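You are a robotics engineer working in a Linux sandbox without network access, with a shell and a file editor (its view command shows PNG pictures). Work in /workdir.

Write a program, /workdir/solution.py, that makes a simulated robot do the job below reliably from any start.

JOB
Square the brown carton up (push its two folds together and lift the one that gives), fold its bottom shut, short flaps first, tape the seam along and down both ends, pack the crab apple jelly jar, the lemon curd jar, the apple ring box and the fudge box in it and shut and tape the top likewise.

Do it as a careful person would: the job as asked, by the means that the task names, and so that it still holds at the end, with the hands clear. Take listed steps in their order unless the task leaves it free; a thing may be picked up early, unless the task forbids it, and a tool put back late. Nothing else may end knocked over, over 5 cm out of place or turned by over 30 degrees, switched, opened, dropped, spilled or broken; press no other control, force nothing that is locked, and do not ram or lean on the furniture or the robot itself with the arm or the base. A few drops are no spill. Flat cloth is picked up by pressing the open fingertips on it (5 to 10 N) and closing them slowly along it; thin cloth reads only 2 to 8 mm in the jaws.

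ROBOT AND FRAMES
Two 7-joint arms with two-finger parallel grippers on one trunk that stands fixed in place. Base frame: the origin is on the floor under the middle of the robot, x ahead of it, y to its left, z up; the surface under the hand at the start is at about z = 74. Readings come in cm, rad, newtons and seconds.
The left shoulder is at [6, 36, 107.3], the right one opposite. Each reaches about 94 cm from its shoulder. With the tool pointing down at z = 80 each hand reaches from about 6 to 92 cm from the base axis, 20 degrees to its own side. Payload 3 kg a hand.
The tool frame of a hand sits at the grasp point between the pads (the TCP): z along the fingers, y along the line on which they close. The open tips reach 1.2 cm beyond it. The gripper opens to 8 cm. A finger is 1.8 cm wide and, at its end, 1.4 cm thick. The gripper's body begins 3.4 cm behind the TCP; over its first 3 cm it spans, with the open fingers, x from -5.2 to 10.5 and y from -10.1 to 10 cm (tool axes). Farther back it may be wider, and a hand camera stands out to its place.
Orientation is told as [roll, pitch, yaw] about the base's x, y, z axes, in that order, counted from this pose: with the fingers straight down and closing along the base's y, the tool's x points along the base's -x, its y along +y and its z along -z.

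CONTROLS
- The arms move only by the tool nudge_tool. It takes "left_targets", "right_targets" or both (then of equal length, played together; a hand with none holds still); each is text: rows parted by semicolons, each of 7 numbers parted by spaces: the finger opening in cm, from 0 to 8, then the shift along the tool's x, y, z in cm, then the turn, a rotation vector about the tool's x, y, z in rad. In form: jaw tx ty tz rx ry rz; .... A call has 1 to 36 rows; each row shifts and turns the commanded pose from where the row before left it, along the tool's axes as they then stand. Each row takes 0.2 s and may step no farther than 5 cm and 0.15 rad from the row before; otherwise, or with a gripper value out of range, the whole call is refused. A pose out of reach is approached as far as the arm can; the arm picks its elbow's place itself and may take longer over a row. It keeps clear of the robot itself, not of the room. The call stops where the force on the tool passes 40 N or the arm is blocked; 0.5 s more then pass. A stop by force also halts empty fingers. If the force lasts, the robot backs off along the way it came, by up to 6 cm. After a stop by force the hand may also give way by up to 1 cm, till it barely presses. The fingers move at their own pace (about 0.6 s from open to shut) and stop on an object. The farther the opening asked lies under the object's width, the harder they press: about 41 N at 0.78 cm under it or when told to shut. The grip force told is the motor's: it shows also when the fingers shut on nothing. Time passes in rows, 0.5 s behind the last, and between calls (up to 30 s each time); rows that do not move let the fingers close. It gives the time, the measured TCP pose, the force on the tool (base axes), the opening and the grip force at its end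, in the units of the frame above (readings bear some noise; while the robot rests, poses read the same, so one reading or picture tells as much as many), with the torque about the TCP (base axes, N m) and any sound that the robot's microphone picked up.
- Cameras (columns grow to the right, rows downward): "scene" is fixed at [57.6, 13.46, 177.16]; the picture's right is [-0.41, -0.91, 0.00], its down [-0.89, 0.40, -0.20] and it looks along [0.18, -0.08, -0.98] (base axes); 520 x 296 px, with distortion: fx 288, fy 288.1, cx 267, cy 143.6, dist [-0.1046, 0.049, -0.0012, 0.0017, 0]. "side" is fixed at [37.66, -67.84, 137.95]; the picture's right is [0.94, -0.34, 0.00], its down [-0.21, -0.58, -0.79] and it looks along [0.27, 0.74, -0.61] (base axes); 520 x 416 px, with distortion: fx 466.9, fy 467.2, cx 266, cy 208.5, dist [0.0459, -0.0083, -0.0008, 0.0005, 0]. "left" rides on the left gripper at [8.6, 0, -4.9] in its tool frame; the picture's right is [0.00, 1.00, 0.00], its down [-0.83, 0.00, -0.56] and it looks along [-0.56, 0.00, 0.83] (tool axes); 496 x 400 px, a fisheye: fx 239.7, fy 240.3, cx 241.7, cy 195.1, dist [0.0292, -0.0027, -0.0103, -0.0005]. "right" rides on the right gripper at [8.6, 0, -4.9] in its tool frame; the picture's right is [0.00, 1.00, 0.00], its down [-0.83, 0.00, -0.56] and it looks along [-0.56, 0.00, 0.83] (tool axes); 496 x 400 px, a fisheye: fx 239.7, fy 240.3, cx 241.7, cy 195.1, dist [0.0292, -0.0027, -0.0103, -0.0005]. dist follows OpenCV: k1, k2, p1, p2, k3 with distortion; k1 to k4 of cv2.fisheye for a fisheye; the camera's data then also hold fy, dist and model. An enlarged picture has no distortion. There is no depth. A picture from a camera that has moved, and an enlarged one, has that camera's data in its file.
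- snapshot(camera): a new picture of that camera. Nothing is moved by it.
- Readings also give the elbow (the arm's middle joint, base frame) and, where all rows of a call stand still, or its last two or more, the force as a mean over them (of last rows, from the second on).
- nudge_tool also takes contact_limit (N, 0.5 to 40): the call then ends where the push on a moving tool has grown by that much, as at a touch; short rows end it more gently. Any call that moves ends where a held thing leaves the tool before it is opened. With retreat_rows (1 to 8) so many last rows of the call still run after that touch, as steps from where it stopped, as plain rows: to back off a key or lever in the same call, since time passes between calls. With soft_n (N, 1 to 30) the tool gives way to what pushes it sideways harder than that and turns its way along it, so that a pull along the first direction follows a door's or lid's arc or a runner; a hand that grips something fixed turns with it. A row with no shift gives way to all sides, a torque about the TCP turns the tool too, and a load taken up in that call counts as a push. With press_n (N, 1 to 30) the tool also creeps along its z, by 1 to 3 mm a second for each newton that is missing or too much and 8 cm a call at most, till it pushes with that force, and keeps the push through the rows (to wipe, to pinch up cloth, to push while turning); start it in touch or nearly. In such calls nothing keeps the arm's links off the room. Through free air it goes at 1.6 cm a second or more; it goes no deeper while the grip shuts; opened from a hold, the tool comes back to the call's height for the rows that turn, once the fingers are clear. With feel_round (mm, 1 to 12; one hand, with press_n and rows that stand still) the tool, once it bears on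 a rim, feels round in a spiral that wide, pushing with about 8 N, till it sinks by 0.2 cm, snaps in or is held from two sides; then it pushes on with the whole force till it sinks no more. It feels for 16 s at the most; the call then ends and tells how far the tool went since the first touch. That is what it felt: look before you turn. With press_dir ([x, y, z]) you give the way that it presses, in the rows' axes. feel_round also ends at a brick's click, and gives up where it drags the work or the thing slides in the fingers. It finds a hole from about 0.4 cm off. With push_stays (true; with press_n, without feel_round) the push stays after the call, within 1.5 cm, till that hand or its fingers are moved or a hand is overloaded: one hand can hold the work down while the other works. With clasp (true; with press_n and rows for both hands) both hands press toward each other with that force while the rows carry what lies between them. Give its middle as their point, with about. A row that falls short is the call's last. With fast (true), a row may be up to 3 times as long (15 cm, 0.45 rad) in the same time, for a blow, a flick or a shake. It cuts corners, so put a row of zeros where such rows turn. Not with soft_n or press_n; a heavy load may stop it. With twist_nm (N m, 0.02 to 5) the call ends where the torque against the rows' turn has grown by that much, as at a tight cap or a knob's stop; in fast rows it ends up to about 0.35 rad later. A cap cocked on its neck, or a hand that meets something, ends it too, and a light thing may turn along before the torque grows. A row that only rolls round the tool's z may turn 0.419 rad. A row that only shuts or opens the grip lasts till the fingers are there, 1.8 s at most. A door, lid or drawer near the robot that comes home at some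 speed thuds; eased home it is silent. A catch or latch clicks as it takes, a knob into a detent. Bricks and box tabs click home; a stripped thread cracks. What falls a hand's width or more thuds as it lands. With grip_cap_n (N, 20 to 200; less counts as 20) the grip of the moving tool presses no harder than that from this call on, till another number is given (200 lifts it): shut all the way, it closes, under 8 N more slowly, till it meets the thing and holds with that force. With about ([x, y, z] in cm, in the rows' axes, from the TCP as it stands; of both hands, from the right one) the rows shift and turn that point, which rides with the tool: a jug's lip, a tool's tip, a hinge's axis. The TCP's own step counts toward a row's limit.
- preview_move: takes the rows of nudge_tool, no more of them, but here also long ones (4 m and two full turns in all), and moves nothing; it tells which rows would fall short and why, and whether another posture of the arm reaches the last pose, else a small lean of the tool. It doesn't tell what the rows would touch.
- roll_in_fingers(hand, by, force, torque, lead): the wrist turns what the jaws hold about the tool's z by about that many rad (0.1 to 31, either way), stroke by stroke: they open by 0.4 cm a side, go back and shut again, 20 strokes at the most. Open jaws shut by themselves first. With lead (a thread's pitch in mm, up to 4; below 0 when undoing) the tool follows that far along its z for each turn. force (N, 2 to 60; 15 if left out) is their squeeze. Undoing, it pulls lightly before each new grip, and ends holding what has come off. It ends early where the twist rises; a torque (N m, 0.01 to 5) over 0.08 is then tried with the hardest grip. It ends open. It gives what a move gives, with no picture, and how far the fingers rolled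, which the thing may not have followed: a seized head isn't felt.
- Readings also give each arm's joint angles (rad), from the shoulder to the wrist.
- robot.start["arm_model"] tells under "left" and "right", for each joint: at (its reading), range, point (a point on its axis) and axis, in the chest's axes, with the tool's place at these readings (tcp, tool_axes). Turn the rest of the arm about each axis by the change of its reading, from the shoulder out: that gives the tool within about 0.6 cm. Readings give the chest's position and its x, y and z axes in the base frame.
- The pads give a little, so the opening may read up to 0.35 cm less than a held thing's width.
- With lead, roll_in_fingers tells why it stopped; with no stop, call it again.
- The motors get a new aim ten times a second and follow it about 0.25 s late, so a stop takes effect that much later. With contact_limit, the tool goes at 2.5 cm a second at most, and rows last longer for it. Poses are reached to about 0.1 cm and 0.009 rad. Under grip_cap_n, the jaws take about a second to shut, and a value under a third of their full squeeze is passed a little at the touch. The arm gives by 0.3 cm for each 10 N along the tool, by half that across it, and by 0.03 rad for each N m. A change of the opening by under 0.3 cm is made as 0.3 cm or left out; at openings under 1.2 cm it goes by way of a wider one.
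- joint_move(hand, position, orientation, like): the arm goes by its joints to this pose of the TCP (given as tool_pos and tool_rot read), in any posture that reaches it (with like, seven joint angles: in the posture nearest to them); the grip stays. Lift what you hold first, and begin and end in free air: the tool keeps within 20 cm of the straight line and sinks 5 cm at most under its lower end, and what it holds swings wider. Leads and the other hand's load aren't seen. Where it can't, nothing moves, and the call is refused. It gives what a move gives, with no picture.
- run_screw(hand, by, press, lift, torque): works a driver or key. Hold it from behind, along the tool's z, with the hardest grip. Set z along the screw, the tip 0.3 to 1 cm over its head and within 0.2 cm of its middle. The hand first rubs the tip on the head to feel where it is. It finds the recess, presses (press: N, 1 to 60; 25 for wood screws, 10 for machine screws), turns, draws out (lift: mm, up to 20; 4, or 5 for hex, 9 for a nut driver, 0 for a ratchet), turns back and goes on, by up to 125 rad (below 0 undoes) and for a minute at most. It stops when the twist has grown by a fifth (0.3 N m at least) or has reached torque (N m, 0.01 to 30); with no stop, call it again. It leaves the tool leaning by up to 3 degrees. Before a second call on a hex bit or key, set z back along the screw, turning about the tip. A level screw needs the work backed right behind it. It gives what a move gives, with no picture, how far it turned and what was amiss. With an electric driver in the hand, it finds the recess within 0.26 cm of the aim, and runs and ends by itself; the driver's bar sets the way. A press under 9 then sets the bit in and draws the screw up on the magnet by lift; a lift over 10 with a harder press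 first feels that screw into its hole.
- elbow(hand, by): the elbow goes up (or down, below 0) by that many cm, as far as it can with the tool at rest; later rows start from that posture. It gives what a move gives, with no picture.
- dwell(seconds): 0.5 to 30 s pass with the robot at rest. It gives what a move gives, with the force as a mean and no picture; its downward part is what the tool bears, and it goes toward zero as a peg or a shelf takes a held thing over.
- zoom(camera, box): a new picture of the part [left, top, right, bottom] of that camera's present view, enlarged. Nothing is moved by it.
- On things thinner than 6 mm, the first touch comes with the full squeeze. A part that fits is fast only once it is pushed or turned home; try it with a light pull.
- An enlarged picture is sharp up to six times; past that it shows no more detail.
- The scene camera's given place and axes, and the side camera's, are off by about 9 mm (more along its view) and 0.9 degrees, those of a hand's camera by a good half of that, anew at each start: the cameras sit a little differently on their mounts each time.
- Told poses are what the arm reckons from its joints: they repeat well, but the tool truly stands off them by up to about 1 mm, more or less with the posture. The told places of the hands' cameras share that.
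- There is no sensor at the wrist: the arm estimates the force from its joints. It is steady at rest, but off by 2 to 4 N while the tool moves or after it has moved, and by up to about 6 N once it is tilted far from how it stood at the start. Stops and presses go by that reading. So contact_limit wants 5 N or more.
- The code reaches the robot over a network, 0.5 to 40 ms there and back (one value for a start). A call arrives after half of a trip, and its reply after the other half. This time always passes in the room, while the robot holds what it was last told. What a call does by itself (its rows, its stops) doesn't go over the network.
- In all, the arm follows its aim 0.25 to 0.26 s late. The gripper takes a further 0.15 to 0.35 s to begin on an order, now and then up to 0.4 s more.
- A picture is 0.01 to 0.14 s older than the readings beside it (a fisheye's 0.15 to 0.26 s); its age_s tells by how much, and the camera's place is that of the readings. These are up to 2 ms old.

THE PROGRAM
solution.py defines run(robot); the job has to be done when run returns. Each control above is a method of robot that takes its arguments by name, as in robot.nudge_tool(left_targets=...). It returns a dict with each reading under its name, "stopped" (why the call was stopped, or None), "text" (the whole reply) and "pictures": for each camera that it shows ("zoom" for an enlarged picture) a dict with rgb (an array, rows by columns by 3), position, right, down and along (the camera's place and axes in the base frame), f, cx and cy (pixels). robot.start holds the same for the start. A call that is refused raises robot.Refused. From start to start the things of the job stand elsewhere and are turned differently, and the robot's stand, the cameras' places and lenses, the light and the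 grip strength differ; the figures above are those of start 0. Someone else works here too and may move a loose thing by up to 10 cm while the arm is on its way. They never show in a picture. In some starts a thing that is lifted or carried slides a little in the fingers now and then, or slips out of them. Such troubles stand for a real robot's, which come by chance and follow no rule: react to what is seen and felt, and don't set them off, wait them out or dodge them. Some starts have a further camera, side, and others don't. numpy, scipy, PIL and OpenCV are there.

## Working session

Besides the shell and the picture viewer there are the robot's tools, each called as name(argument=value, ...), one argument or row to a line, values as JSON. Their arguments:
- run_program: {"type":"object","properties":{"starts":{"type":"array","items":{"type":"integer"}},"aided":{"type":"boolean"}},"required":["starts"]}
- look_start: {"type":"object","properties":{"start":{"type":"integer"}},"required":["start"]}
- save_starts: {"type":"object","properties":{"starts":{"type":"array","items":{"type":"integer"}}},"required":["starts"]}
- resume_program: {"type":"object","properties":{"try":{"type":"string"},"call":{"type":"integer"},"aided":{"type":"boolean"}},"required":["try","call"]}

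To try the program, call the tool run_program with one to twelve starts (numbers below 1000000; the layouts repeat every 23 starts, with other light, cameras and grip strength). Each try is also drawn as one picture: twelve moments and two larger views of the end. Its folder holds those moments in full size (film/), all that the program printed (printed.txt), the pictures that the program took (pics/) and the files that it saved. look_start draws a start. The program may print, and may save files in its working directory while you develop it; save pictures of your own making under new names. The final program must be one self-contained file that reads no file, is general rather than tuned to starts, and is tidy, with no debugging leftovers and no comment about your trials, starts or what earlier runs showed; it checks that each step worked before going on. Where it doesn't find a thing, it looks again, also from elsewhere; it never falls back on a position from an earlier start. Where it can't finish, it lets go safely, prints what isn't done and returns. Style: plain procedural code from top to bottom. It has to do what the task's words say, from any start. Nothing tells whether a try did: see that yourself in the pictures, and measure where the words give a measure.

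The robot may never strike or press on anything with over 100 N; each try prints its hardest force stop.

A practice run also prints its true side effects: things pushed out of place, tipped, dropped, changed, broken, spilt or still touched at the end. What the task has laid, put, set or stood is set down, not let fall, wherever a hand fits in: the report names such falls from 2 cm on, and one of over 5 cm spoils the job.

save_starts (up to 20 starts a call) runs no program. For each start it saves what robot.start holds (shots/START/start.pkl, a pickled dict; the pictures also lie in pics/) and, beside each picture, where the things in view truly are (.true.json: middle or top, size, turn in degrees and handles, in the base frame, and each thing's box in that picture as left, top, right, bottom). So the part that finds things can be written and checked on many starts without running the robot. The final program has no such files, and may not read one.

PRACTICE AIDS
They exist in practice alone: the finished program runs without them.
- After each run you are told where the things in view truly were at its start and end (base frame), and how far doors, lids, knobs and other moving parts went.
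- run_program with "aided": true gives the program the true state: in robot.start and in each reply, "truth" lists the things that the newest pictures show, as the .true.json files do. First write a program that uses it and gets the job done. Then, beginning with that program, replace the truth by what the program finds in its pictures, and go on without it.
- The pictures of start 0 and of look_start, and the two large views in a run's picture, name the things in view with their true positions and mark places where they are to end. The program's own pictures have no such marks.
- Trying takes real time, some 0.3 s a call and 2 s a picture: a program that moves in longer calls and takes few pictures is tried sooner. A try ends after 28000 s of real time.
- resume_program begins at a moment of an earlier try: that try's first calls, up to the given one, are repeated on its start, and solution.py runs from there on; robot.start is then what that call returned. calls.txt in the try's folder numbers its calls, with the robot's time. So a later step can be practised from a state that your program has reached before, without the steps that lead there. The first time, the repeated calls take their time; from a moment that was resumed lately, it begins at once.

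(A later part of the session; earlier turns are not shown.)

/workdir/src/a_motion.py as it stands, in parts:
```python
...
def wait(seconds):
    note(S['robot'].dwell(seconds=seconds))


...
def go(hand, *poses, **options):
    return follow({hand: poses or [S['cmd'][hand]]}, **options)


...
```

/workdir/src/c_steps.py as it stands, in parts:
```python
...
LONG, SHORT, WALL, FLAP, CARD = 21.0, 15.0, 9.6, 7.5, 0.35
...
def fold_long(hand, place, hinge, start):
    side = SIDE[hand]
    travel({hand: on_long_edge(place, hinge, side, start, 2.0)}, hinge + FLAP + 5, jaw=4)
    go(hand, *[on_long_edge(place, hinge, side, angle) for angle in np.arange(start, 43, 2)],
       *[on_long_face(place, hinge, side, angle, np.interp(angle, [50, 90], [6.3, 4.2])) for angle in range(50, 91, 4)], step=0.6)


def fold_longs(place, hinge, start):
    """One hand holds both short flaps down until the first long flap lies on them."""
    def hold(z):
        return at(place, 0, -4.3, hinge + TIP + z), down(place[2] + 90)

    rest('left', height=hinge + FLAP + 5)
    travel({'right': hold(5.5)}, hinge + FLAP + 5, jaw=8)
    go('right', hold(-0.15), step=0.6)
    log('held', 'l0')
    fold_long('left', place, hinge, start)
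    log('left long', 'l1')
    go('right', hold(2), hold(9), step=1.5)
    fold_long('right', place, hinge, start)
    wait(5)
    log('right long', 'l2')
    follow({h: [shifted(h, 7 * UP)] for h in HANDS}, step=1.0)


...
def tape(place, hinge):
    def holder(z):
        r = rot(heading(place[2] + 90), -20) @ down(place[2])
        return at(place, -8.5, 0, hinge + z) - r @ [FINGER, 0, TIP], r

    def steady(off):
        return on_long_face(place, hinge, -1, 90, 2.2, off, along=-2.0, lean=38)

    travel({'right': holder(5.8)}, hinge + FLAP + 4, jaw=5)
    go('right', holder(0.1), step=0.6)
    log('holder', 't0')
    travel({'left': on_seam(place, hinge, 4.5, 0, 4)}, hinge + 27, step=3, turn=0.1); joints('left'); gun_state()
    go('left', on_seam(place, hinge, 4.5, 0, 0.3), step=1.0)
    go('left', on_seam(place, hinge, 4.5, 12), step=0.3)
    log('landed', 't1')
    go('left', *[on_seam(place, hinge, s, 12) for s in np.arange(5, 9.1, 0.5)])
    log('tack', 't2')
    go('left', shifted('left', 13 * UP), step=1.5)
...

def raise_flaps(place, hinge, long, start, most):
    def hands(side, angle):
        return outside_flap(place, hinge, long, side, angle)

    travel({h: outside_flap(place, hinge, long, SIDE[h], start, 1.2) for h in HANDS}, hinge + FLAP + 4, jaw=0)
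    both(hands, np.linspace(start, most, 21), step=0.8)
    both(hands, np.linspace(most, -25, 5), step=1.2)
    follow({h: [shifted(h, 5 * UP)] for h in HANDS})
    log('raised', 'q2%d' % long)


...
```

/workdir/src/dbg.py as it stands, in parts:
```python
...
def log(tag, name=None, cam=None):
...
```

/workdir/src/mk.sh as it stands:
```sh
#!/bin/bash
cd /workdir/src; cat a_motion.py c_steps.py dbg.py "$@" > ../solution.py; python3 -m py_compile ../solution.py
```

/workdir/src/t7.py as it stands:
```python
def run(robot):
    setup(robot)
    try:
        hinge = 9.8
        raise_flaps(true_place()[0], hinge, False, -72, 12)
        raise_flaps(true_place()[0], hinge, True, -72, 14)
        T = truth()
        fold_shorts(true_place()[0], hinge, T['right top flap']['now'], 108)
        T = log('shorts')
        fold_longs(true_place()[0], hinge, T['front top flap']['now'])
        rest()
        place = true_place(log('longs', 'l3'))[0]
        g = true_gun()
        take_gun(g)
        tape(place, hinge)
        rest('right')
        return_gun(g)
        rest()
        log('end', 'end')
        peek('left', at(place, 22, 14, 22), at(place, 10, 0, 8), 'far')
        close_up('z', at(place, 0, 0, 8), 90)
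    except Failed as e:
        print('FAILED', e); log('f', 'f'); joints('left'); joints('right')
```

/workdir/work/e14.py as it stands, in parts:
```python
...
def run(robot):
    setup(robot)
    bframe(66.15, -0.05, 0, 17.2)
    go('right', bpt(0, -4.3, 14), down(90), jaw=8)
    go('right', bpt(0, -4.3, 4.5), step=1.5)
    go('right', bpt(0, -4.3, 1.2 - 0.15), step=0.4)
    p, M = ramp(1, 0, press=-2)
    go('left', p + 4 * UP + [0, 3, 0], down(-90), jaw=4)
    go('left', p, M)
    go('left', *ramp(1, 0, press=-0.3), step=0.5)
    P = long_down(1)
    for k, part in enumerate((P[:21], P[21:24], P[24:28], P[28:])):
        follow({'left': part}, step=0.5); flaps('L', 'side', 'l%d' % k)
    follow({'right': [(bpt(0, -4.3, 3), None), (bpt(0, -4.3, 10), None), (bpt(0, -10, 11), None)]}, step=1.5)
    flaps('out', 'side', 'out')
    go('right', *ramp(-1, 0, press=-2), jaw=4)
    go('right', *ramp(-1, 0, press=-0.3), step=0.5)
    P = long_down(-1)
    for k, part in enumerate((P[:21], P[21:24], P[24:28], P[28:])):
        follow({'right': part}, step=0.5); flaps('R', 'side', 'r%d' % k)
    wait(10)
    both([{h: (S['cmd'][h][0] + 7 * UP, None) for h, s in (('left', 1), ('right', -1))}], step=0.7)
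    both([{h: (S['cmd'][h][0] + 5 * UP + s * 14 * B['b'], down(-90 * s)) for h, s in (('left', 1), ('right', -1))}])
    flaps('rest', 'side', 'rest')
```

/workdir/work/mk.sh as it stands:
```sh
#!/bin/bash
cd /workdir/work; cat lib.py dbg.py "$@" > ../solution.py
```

resume_program(
  try="053_start42",
  call=285,
  aided=true,
)

```text
start 42: the program ran to its end; ended at 662 s after 50 calls; force stops 1, the hardest at 48 N; side effects: preserves carton back top is still touched; parcel gun is still touched; preserves carton front top is still touched; picture: runs/054_start42/film.png
truly, at the start (base frame, cm): brown carton middle [73.0, 7.5, 74.2], turned -90.0 degrees; crab apple jelly jar middle [56.5, 19.7, 77.1], turned 68.0 degrees; brown carton inside top [68.8, 7.5, 81.8], turned -90.0 degrees; lemon curd jar middle [60.6, -26.9, 77.1], turned -67.0 degrees; apple ring box middle [79.4, 26.6, 77.0], turned -119.0 degrees; fudge box middle [72.1, -30.3, 76.0], turned -144.0 degrees; brown carton right bottom flap middle [64.8, -10.5, 74.4], turned to -0.0 degrees (shut 90.0, open 0.0); brown carton right wall middle [73.0, -10.6, 74.4], turned to 2.0 degrees (shut 90.0, open 0.0); brown carton back bottom flap middle [64.4, -7.5, 75.1], turned to 0.0 degrees (shut 90.0, open 0.0); brown carton back wall middle [73.0, -7.5, 75.1], turned to 178.0 degrees (shut 90.0, open 0.0); brown carton right top flap middle [81.2, -10.5, 74.4], turned to -0.0 degrees (shut 90.0, open 0.0); brown carton back top flap middle [81.6, -7.5, 75.1], turned to 0.0 degrees (shut 90.0, open 0.0); brown carton left bottom flap middle [64.8, 10.5, 74.8], turned to 0.0 degrees (shut 90.0, open 0.0); brown carton front bottom flap middle [64.4, 7.5, 74.2],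 turned to 0.0 degrees (shut 90.0, open 0.0); brown carton left wall middle [73.0, 10.5, 74.8], turned to 2.0 degrees (shut 90.0, open 0.0); brown carton front top flap middle [81.6, 7.5, 74.2], turned to 0.0 degrees (shut 90.0, open 0.0)
truly, at the end (base frame, cm): brown carton middle [72.2, -7.1, 79.0], turned -140.0 degrees; crab apple jelly jar middle [65.8, -7.5, 77.8], turned 17.0 degrees; lemon curd jar middle [60.7, -2.4, 77.8], turned 63.0 degrees; apple ring box middle [72.4, 1.3, 77.7], turned 128.0 degrees; brown carton right top flap middle [61.6, -5.7, 83.5], turned to 89.1 degrees (shut 90.0, open 0.0); red tape gun middle [72.9, 38.8, 92.8], turned 0.0 degrees; brown carton front top flap middle [72.2, -7.2, 87.6], turned to -1.3 degrees (shut 90.0, open 0.0); brown carton right wall middle [58.8, -8.3, 79.0], turned to 87.5 degrees (shut 90.0, open 0.0); brown carton back top flap middle [64.1, 1.5, 85.2], turned to 69.2 degrees (shut 90.0, open 0.0); brown carton right bottom flap middle [61.6, -5.7, 74.5], turned to 89.7 degrees (shut 90.0, open 0.0); brown carton left top flap middle [72.4, 2.8, 83.6], turned to 87.5 degrees (shut 90.0, open 0.0); brown carton back wall middle [61.9, 4.2, 79.0], turned to 92.5 degrees (shut 90.0, open 0.0); brown carton front bottom flap middle [69.7, -4.2, 74.2], turned to 90.0 degrees (shut 90.0, open 0.0); brown carton left bottom flap middle [72.4, 2.8, 74.5], turned to 89.7 degrees (shut 90.0, open 0.0); brown carton left wall middle [75.2, 5.4, 79.0], turned to 87.5 degrees (shut 90.0, open 0.0)
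truly, parts that move: brown carton right bottom flap turns from 90 (shut) to 0 (open) degrees: -0 at the start, -0 to 89.7 on the way, 89.7 at the end; brown carton right wall turns from 90 (shut) to 0 (open) degrees: 2 at the start, 2 to 87.5 on the way, 87.5 at the end; brown carton back bottom flap turns from 90 (shut) to 0 (open) degrees: 0 at the start, 0 to 90 on the way, 90 at the end; brown carton back wall turns from 90 (shut) to 0 (open) degrees: 178 at the start, 92.5 to 178 on the way, 92.5 at the end; brown carton right top flap turns from 90 (shut) to 0 (open) degrees: -0 at the start, -83.6 to 104.1 on the way, 89.1 at the end; brown carton back top flap turns from 90 (shut) to 0 (open) degrees: 0 at the start, -72.8 to 83.9 on the way, 69.2 at the end; brown carton left bottom flap turns from 90 (shut) to 0 (open) degrees: 0 at the start, 0 to 89.7 on the way, 89.7 at the end; brown carton front bottom flap turns from 90 (shut) to 0 (open) degrees: 0 at the start, 0 to 90 on the way, 90 at the end
raised t551 B 90 90 90 90 T -10 -13 -71 -73 w 88 ([68.4, -3.0, 41.3], 0.2) FL [0, 0, 0] FR [-1, 0, -3] 
raised t565 B 90 90 90 90 T -10 -13 -11 -12 w 88 ([68.5, -3.0, 41.3], 0.2) FL [1, 0, 0] FR [1, -1, -4] 
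shorts ready t571 B 90 90 90 90 T -10 -13 -11 -12 w 88 ([68.5, -3.0, 41.3], 0.2) FL [0, 0, 1] FR [1, -2, 0] 
left [84.1, 8.8, 89.8] [-0.351, 1.375, 1.225, 1.141, -1.168, 0.915, -3.129]
right [55.4, -17.6, 90.2] [-0.557, 0.36, 1.009, 2.299, -1.079, 0.838, -1.056]
shorts down t590 B 90 90 90 90 T 104 104 -11 -12 w 88 ([68.5, -3.0, 41.3], 0.2) FL [5, 3, 4] FR [-5, -7, 1] 
shorts t594 B 90 90 90 90 T 56 54 -11 -12 w 88 ([68.5, -3.0, 41.3], 0.2) FL [0, 0, 0] FR [-1, 0, -3] 
held t605 B 90 90 90 90 T 88 88 -11 -12 w 88 ([68.5, -3.0, 41.3], 0.2) FL [1, 0, 0] FR [1, -3, 2] 
left long t618 B 90 90 90 90 T 89 90 -11 82 w 88 ([68.5, -3.0, 41.3], 0.2) FL [3, -4, 8] FR [0, -3, -2] 
right long t637 B 90 90 90 90 T 90 90 82 84 w 88 ([68.5, -3.0, 41.3], 0.2) FL [1, -2, 6] FR [-2, 0, 5] 
longs t644 B ? 90 90 90 T 88 88 30 32 w 88 ([68.5, -3.0, 41.3], 0.2) FL [2, 0, 0] FR [-1, 0, -1] 
at gun t652 B 90 90 90 90 T 88 88 30 32 w 88 ([68.5, -3.0, 41.3], 0.2) FL [-2, 0, 1] FR [1, -1, 0] 
gap 2.21 27.0
FAILED a move did not finish: stopped in row 10 (right hand): the force on the tool passed its limit at 48 N (the readings are from after the stop); the commanded pose is now the measured one
f t662 B 90 90 90 90 T 88 89 -1 69 w 88 ([67.0, -1.4, 39.7], 0.2) FL [-1, 1, -4] FR [-1, 1, 4] 
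left [68.4, 37.0, 93.2] [-1.281, 0.906, 1.295, 2.142, -1.576, 0.656, -2.18]
right [62.9, -8.5, 88.3] [-0.236, 0.538, 0.639, 2.112, -0.766, 0.312, 0.262]
```

```bash
cd /workdir/src; grep " 59[3-4]\.[0-9] s" ../runs/054_start42/calls.txt; python3 - <<'E'
s=open('c_steps.py').read()
s=s.replace("np.interp(angle, [50, 90], [6.3, 4.2])) for angle in range(50, 91, 4)], step=0.6)","np.interp(angle, [50, 90], [6.3, 4.2]), np.interp(angle, [60, 90], [0, -0.55]))\n         for angle in range(50, 91, 4)], step=0.6)")
s=s.replace("    wait(5)\n    log('right long'","    wait(10)\n    log('right long'")
s=s.replace("""holder(5.8)}, hinge + FLAP + 4, jaw=5)
    go('right', holder(0.1), step=0.6)""","""holder(8)}, hinge + FLAP + 4, jaw=8)
    go('right', holder(1.5), step=0.6)
    go('right', jaw=4.5)
    go('right', holder(0.05), step=0.5)""")
open('c_steps.py','w').write(s)
s=open('t7.py').read()
a=s.index("        raise_flaps"); b=s.index("        T = log('shorts')")
open('t7.py','w').write(s[:a]+s[b:])
E
./mk.sh t7.py
```

```text
306 593.1 s nudge_tool
307 594.4 s nudge_tool
308 594.4 s snapshot
309 594.5 s snapshot
```

resume_program(
  try="054_start42",
  call=307,
  aided=true,
)

```text
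start 42: the program ran to its end; ended at 759 s after 76 calls; force stops 0; side effects: none; picture: runs/055_start42/film.png
truly, at the start (base frame, cm): brown carton middle [73.0, 7.5, 74.2], turned -90.0 degrees; crab apple jelly jar middle [56.5, 19.7, 77.1], turned 68.0 degrees; brown carton inside top [68.8, 7.5, 81.8], turned -90.0 degrees; lemon curd jar middle [60.6, -26.9, 77.1], turned -67.0 degrees; apple ring box middle [79.4, 26.6, 77.0], turned -119.0 degrees; fudge box middle [72.1, -30.3, 76.0], turned -144.0 degrees; brown carton right bottom flap middle [64.8, -10.5, 74.4], turned to -0.0 degrees (shut 90.0, open 0.0); brown carton right wall middle [73.0, -10.6, 74.4], turned to 2.0 degrees (shut 90.0, open 0.0); brown carton back bottom flap middle [64.4, -7.5, 75.1], turned to 0.0 degrees (shut 90.0, open 0.0); brown carton back wall middle [73.0, -7.5, 75.1], turned to 178.0 degrees (shut 90.0, open 0.0); brown carton right top flap middle [81.2, -10.5, 74.4], turned to -0.0 degrees (shut 90.0, open 0.0); brown carton back top flap middle [81.6, -7.5, 75.1], turned to 0.0 degrees (shut 90.0, open 0.0); brown carton left bottom flap middle [64.8, 10.5, 74.8], turned to 0.0 degrees (shut 90.0, open 0.0); brown carton front bottom flap middle [64.4, 7.5, 74.2], turned to 0.0 degrees (shut 90.0, open 0.0); brown carton left wall middle [73.0, 10.5, 74.8], turned to 2.0 degrees (shut 90.0, open 0.0); brown carton front top flap middle [81.6, 7.5, 74.2], turned to 0.0 degrees (shut 90.0, open 0.0)
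truly, at the end (base frame, cm): brown carton middle [73.8, -8.5, 79.0], turned -139.0 degrees; brown carton left wall middle [76.5, 4.1, 79.0], turned to 87.5 degrees (shut 90.0, open 0.0); brown carton left top flap middle [73.7, 1.5, 83.4], turned to 89.7 degrees (shut 90.0, open 0.0); brown carton back top flap middle [65.7, -0.2, 83.8], turned to 89.8 degrees (shut 90.0, open 0.0); brown carton back wall middle [63.2, 2.6, 79.0], turned to 92.5 degrees (shut 90.0, open 0.0); red tape gun middle [72.7, 38.9, 76.9], turned 0.0 degrees; brown carton front top flap middle [71.3, -5.6, 83.8], turned to 89.9 degrees (shut 90.0, open 0.0); brown carton back bottom flap middle [65.7, -0.2, 74.2], turned to 90.0 degrees (shut 90.0, open 0.0); brown carton right top flap middle [63.2, -7.3, 83.4], turned to 89.7 degrees (shut 90.0, open 0.0); brown carton right bottom flap middle [63.2, -7.3, 74.5], turned to 89.7 degrees (shut 90.0, open 0.0); brown carton right wall middle [60.4, -10.0, 79.0], turned to 87.5 degrees (shut 90.0, open 0.0); carton leaflet middle [108.9, 0.0, 87.3], turned -90.0 degrees
truly, parts that move: brown carton right bottom flap turns from 90 (shut) to 0 (open) degrees: -0 at the start, -0 to 89.7 on the way, 89.7 at the end; brown carton right wall turns from 90 (shut) to 0 (open) degrees: 2 at the start, 2 to 87.5 on the way, 87.5 at the end; brown carton back bottom flap turns from 90 (shut) to 0 (open) degrees: 0 at the start, 0 to 90 on the way, 90 at the end; brown carton back wall turns from 90 (shut) to 0 (open) degrees: 178 at the start, 92.5 to 178 on the way, 92.5 at the end; brown carton right top flap turns from 90 (shut) to 0 (open) degrees: -0 at the start, -71.7 to 104.1 on the way, 89.7 at the end; brown carton back top flap turns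 from 90 (shut) to 0 (open) degrees: 0 at the start, -72.6 to 90 on the way, 89.8 at the end; brown carton left bottom flap turns from 90 (shut) to 0 (open) degrees: 0 at the start, 0 to 89.7 on the way, 89.7 at the end; brown carton front bottom flap turns from 90 (shut) to 0 (open) degrees: 0 at the start, 0 to 90 on the way, 90 at the end
shorts t595 B 90 90 90 ? T 56 54 -11 -12 w 88 ([68.5, -3.0, 41.3], 9.8) FL [1, -1, 0] FR [0, -1, -2] 
held t606 B 90 90 90 ? T 88 88 -11 -12 w 88 ([68.5, -3.0, 41.3], 9.8) FL [2, 0, 0] FR [2, 0, 2] 
left long t619 B 90 ? 90 90 T 90 90 -11 90 w 88 ([68.4, -3.0, 41.3], 0.2) FL [3, -3, 8] FR [-1, 0, -1] 
right long t644 B 90 ? 90 90 T 90 90 90 90 w 88 ([68.4, -3.0, 41.3], 0.2) FL [2, -2, 8] FR [-2, 0, 5] 
longs t650 B ? 90 90 ? T 88 88 39 39 w 88 ([68.4, -3.0, 41.3], 9.8) FL [1, 1, 0] FR [2, -3, 0] 
at gun t658 B 90 ? ? 90 T 88 88 39 39 w 88 ([68.4, -3.0, 41.3], 9.8) FL [1, -1, 5] FR [0, -3, 0] 
gap 2.21 26.5
holder t671 B ? 90 90 90 T 90 90 87 87 w ? ([68.4, -3.0, 41.3], 0.2) FL [0, -1, -4] FR [-1, -1, 5] 
left [74.8, 3.3, 107.7] [-0.642, 1.009, 1.269, 1.827, -0.358, 0.112, -0.269]
gun H [-4.54 -0.03 -2.17] want [-4.51  0.   -2.2 ] tilt 29.6 2.21
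landed t683 B ? 90 90 90 T 90 90 89 89 w ? ([68.4, -3.0, 41.3], 0.2) FL [0, -1, 1] FR [2, 0, 2] 
tack t686 B ? 90 90 90 T 90 90 90 90 w ? ([68.4, -3.0, 41.3], 0.2) FL [-1, -3, 3] FR [0, -1, 1]  rip, rip
torn t688 B ? 90 90 90 T 90 90 90 90 w ? ([68.4, -3.0, 41.3], 0.2) FL [-1, -1, -4] FR [0, -1, 1]  snap
let go t690 B ? 90 90 90 T 90 90 90 90 w ? ([68.4, -3.0, 41.3], 0.2) FL [-1, -1, -4] FR [0, 0, -2] 
steady t696 B 90 90 90 90 T 90 90 90 90 w ? ([68.4, -3.0, 41.3], 0.2) FL [0, -2, -3] FR [0, -3, 4] 
left [52.6, -16.3, 97.0] [-0.251, 0.881, 1.178, 1.97, -2.443, 0.564, 1.602]
near wall t703 B 90 90 90 90 T 90 90 90 90 w ? ([68.5, -2.9, 41.3], 0.2) FL [-6, -5, -5] FR [2, 0, 4]  rip
s -13 t706 B 90 90 90 90 T 90 90 90 90 w ? ([68.5, -2.9, 41.3], 0.2) FL [-4, -4, -4] FR [3, 0, 4]  rip, rip
s 10 t716 B 90 90 90 90 T 90 90 90 90 w ? ([68.5, -2.9, 41.3], 0.2) FL [-2, -2, 3] FR [2, -1, 4]  rip, rip, rip, rip rip, rip
s 18 t720 B 90 90 90 90 T 90 90 90 90 w ? ([68.5, -3.0, 41.3], 0.2) FL [3, 1, -1] FR [0, -2, 5]  rip, rip, snap, rip
left [86.8, 14.0, 92.2] [-0.532, 1.513, 1.271, 1.173, 0.017, 0.644, -0.585]
gun H [-4.42 -0.13 -2.04] want [-4.51  0.   -2.2 ] tilt 29.4 2.23
cut 42 t722 B 90 90 90 90 T 90 90 90 90 w ? ([68.5, -3.0, 41.3], 0.2) FL [3, 2, -5] FR [1, -1, 4]  snap
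cut 39 t724 B 90 90 90 90 T 90 90 90 90 w ? ([68.5, -3.0, 41.3], 0.2) FL [4, 2, -4] FR [1, -1, 4] 
off t728 B ? 90 90 ? T 90 90 90 90 w 88 ([68.5, -3.0, 41.3], 9.8) FL [-1, -1, -4] FR [1, -1, -2] 
end t753 B ? 90 90 ? T 90 90 90 90 w 88 ([68.5, -3.0, 41.3], 9.8) FL [1, 0, 1] FR [0, -2, -1]
```

```bash
cd /workdir; ls; ls src; wc -l src/*.py
```

```text
__pycache__
pics
runs
shots
solution.py
src
start0
work
a_motion.py
c_steps.py
dbg.py
mk.sh
t1.py
t2.py
t3.py
t4.py
t5.py
t6.py
t7.py
  205 src/a_motion.py
  307 src/c_steps.py
   68 src/dbg.py
   13 src/t1.py
   14 src/t2.py
   16 src/t3.py
   16 src/t4.py
   11 src/t5.py
   12 src/t6.py
   19 src/t7.py
  681 total
```

```bash
cd /workdir; cat src/a_motion.py; cat src/mk.sh
```

```text
import math
import warnings

import cv2
import numpy as np
from scipy.optimize import least_squares
from scipy.spatial.transform import Rotation as Rot

warnings.filterwarnings('ignore', message='Gimbal lock')

# Lengths are in cm and angles in degrees. A pose is (position, 3 x 3 matrix of the tool's axes).
HANDS = ('left', 'right')
SIDE = {'left': 1, 'right': -1}
UP = np.array([0.0, 0.0, 1.0])
DOWN = np.diag([-1.0, 1.0, -1.0])
TABLE = 74.0
TIP = 1.2                   # how far the fingertips reach beyond the TCP
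FINGER = 0.88               # half of a finger's width

S = {}                      # the robot, its newest readings and what it was last told


class Failed(Exception):
    """A step did not work."""


# ---------------------------------------------------------------- geometry

def unit(v):
    v = np.asarray(v, float)
    return v / np.linalg.norm(v)


def sin(deg):
    return np.sin(np.radians(deg))


def cos(deg):
    return np.cos(np.radians(deg))


def rot(axis, deg):
    return Rot.from_rotvec(unit(axis) * math.radians(deg)).as_matrix()


def wrap(deg, period=360):
    return (deg + period / 2) % period - period / 2


def heading(deg):
    return np.array([cos(deg), sin(deg), 0.0])


def bearing(v):
    return math.degrees(math.atan2(v[1], v[0]))


def down(yaw):
    return rot(UP, yaw) @ DOWN


def frame(z, y):
    z = unit(z)
    y = unit(np.asarray(y, float) - z * (np.asarray(y, float) @ z))
    return np.column_stack([np.cross(y, z), y, z])


def at(place, a, b, z):
    """The point a along and b across a place (x, y, yaw), z above the table."""
    return np.array([place[0], place[1], TABLE + z]) + a * heading(place[2]) + b * heading(place[2] + 90)


def shoulder(hand):
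    return np.array([6.0, 36.0 * SIDE[hand], 107.3])


# ---------------------------------------------------------------- moving the arms

def note(reply):
    S['now'] = reply
    return reply


def pose(hand):
    now = S['now']
    return np.array(now[hand + '_tool_pos'], float), Rot.from_euler('xyz', now[hand + '_tool_rot']).as_matrix() @ DOWN


def force(hand):
    return np.array(S['now'][hand + '_contact_force'], float)


def gap(hand):
    return S['now'][hand + '_finger_gap']


def setup(robot):
    S['robot'] = robot
    note(robot.dwell(seconds=0.5))
    S['cmd'] = {h: pose(h) for h in HANDS}
    S['jaw'] = {h: 0.0 if S['now'][h + '_grip_force'] > 10 else min(8.0, round(gap(h), 1)) for h in HANDS}
    S['heard'] = ''


def wait(seconds):
    note(S['robot'].dwell(seconds=seconds))


def rows(hand, poses):
    p0, r0 = S['cmd'][hand]
    out = []
    for p, r in poses:
        out.append('%.2f %.4f %.4f %.4f %.5f %.5f %.5f' % (
            S['jaw'][hand], *(r0.T @ (p - p0)), *Rot.from_matrix(r0.T @ r).as_rotvec()))
        p0, r0 = p, r
    return '; '.join(out)


def follow(paths, step=4.0, turn=0.14, jaw=None, **options):
    """Play the hands' paths (equally long lists of poses) together, in rows of at most step cm and turn rad."""
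    for hand in paths:
        if jaw is not None:
            S['jaw'][hand] = jaw
    dense = {h: [] for h in paths}
    last = {h: S['cmd'][h] for h in paths}
    for goals in zip(*paths.values()):
        goal = dict(zip(paths, goals))
        spin = {h: Rot.from_matrix(last[h][1].T @ goal[h][1]).as_rotvec() for h in paths}
        n = math.ceil(max(max(np.linalg.norm(goal[h][0] - last[h][0]) / step, np.linalg.norm(spin[h]) / turn, 0.5)
                          for h in paths) - 1e-6)
        for h in paths:
            dense[h] += [(last[h][0] + (goal[h][0] - last[h][0]) * k / n,
                          last[h][1] @ Rot.from_rotvec(spin[h] * k / n).as_matrix()) for k in range(1, n + 1)]
        last = goal
    for i in range(0, len(dense[hand]), 36):
        part = {h: dense[h][i:i + 36] for h in paths}
        reply = note(S['robot'].nudge_tool(**{h + '_targets': rows(h, part[h]) for h in paths}, **options))
        lines = reply['text'].split('\n')
        S['heard'] += ' '.join(line for line in lines if 'heard' in line)
        short = [line for line in lines if 'short' in line]
        for h in paths:
            off = np.linalg.norm(pose(h)[0] - part[h][-1][0]) > 2.0
            S['cmd'][h] = pose(h) if reply['stopped'] or short or off or 'press_n' in options else part[h][-1]
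        if reply['stopped'] and 'contact_limit' in options:
            break
        if reply['stopped'] or short:
            raise Failed('a move did not finish: %s' % (reply['stopped'] or short[0]))
    return reply


def go(hand, *poses, **options):
    return follow({hand: poses or [S['cmd'][hand]]}, **options)


def both(poses, values, **options):
    """Move both hands through poses(side, value) for each of the values."""
    return follow({h: [poses(SIDE[h], v) for v in values] for h in HANDS}, **options)


def shifted(hand, by):
    p, r = S['cmd'][hand]
    return p + by, r


def lean_and_yaw(hand, p, r):
    """Split an orientation into a lean and the yaw by which the wrist gets there."""
    axis = np.cross(-UP, r[:, 2])
    lean = axis / (np.linalg.norm(axis) + 1e-12) * math.acos(np.clip(-r[2, 2], -1, 1))
    yaw = bearing(-(Rot.from_rotvec(-lean).as_matrix() @ r)[:, 0])
    middle = bearing(p - shoulder(hand)) - 57 * SIDE[hand]
    return lean, middle + wrap(yaw - middle)


def arc(hand, goal, n=8):
    """A straight path to a pose on which the wrist turns the way that it has room for."""
    start = S['cmd'][hand]
    (lean0, yaw0), (lean1, yaw1) = lean_and_yaw(hand, *start), lean_and_yaw(hand, *goal)
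    return [(start[0] + (goal[0] - start[0]) * t,
             Rot.from_rotvec(lean0 + (lean1 - lean0) * t).as_matrix() @ down(yaw0 + (yaw1 - yaw0) * t))
            for t in np.arange(1, n + 1) / n]


def travel(goals, height, **options):
    """Take the hands up to a height over the table, across, and down to their goals."""
    def high(p, r):
        return np.array([p[0], p[1], max(p[2], TABLE + height)]), r

    n = math.ceil(max(abs(lean_and_yaw(h, *g)[1] - lean_and_yaw(h, *S['cmd'][h])[1]) for h, g in goals.items()) / 48 + 0.01)
    paths = {}
    for hand, goal in goals.items():
        start = S['cmd'][hand]
        S['cmd'][hand] = high(*start)
        paths[hand] = [high(*start)] + arc(hand, high(*goal), n) + [goal]
        S['cmd'][hand] = start
    return follow(paths, **options)


def rest_pose(hand):
    return np.array([58.0, 30.0 * SIDE[hand], TABLE + 32]), down(-30 * SIDE[hand])


def rest(*hands, height=30, **options):
    travel({h: rest_pose(h) for h in hands or HANDS}, height, **options)


#!/bin/bash
cd /workdir/src; cat a_motion.py c_steps.py dbg.py "$@" > ../solution.py; python3 -m py_compile ../solution.py
```

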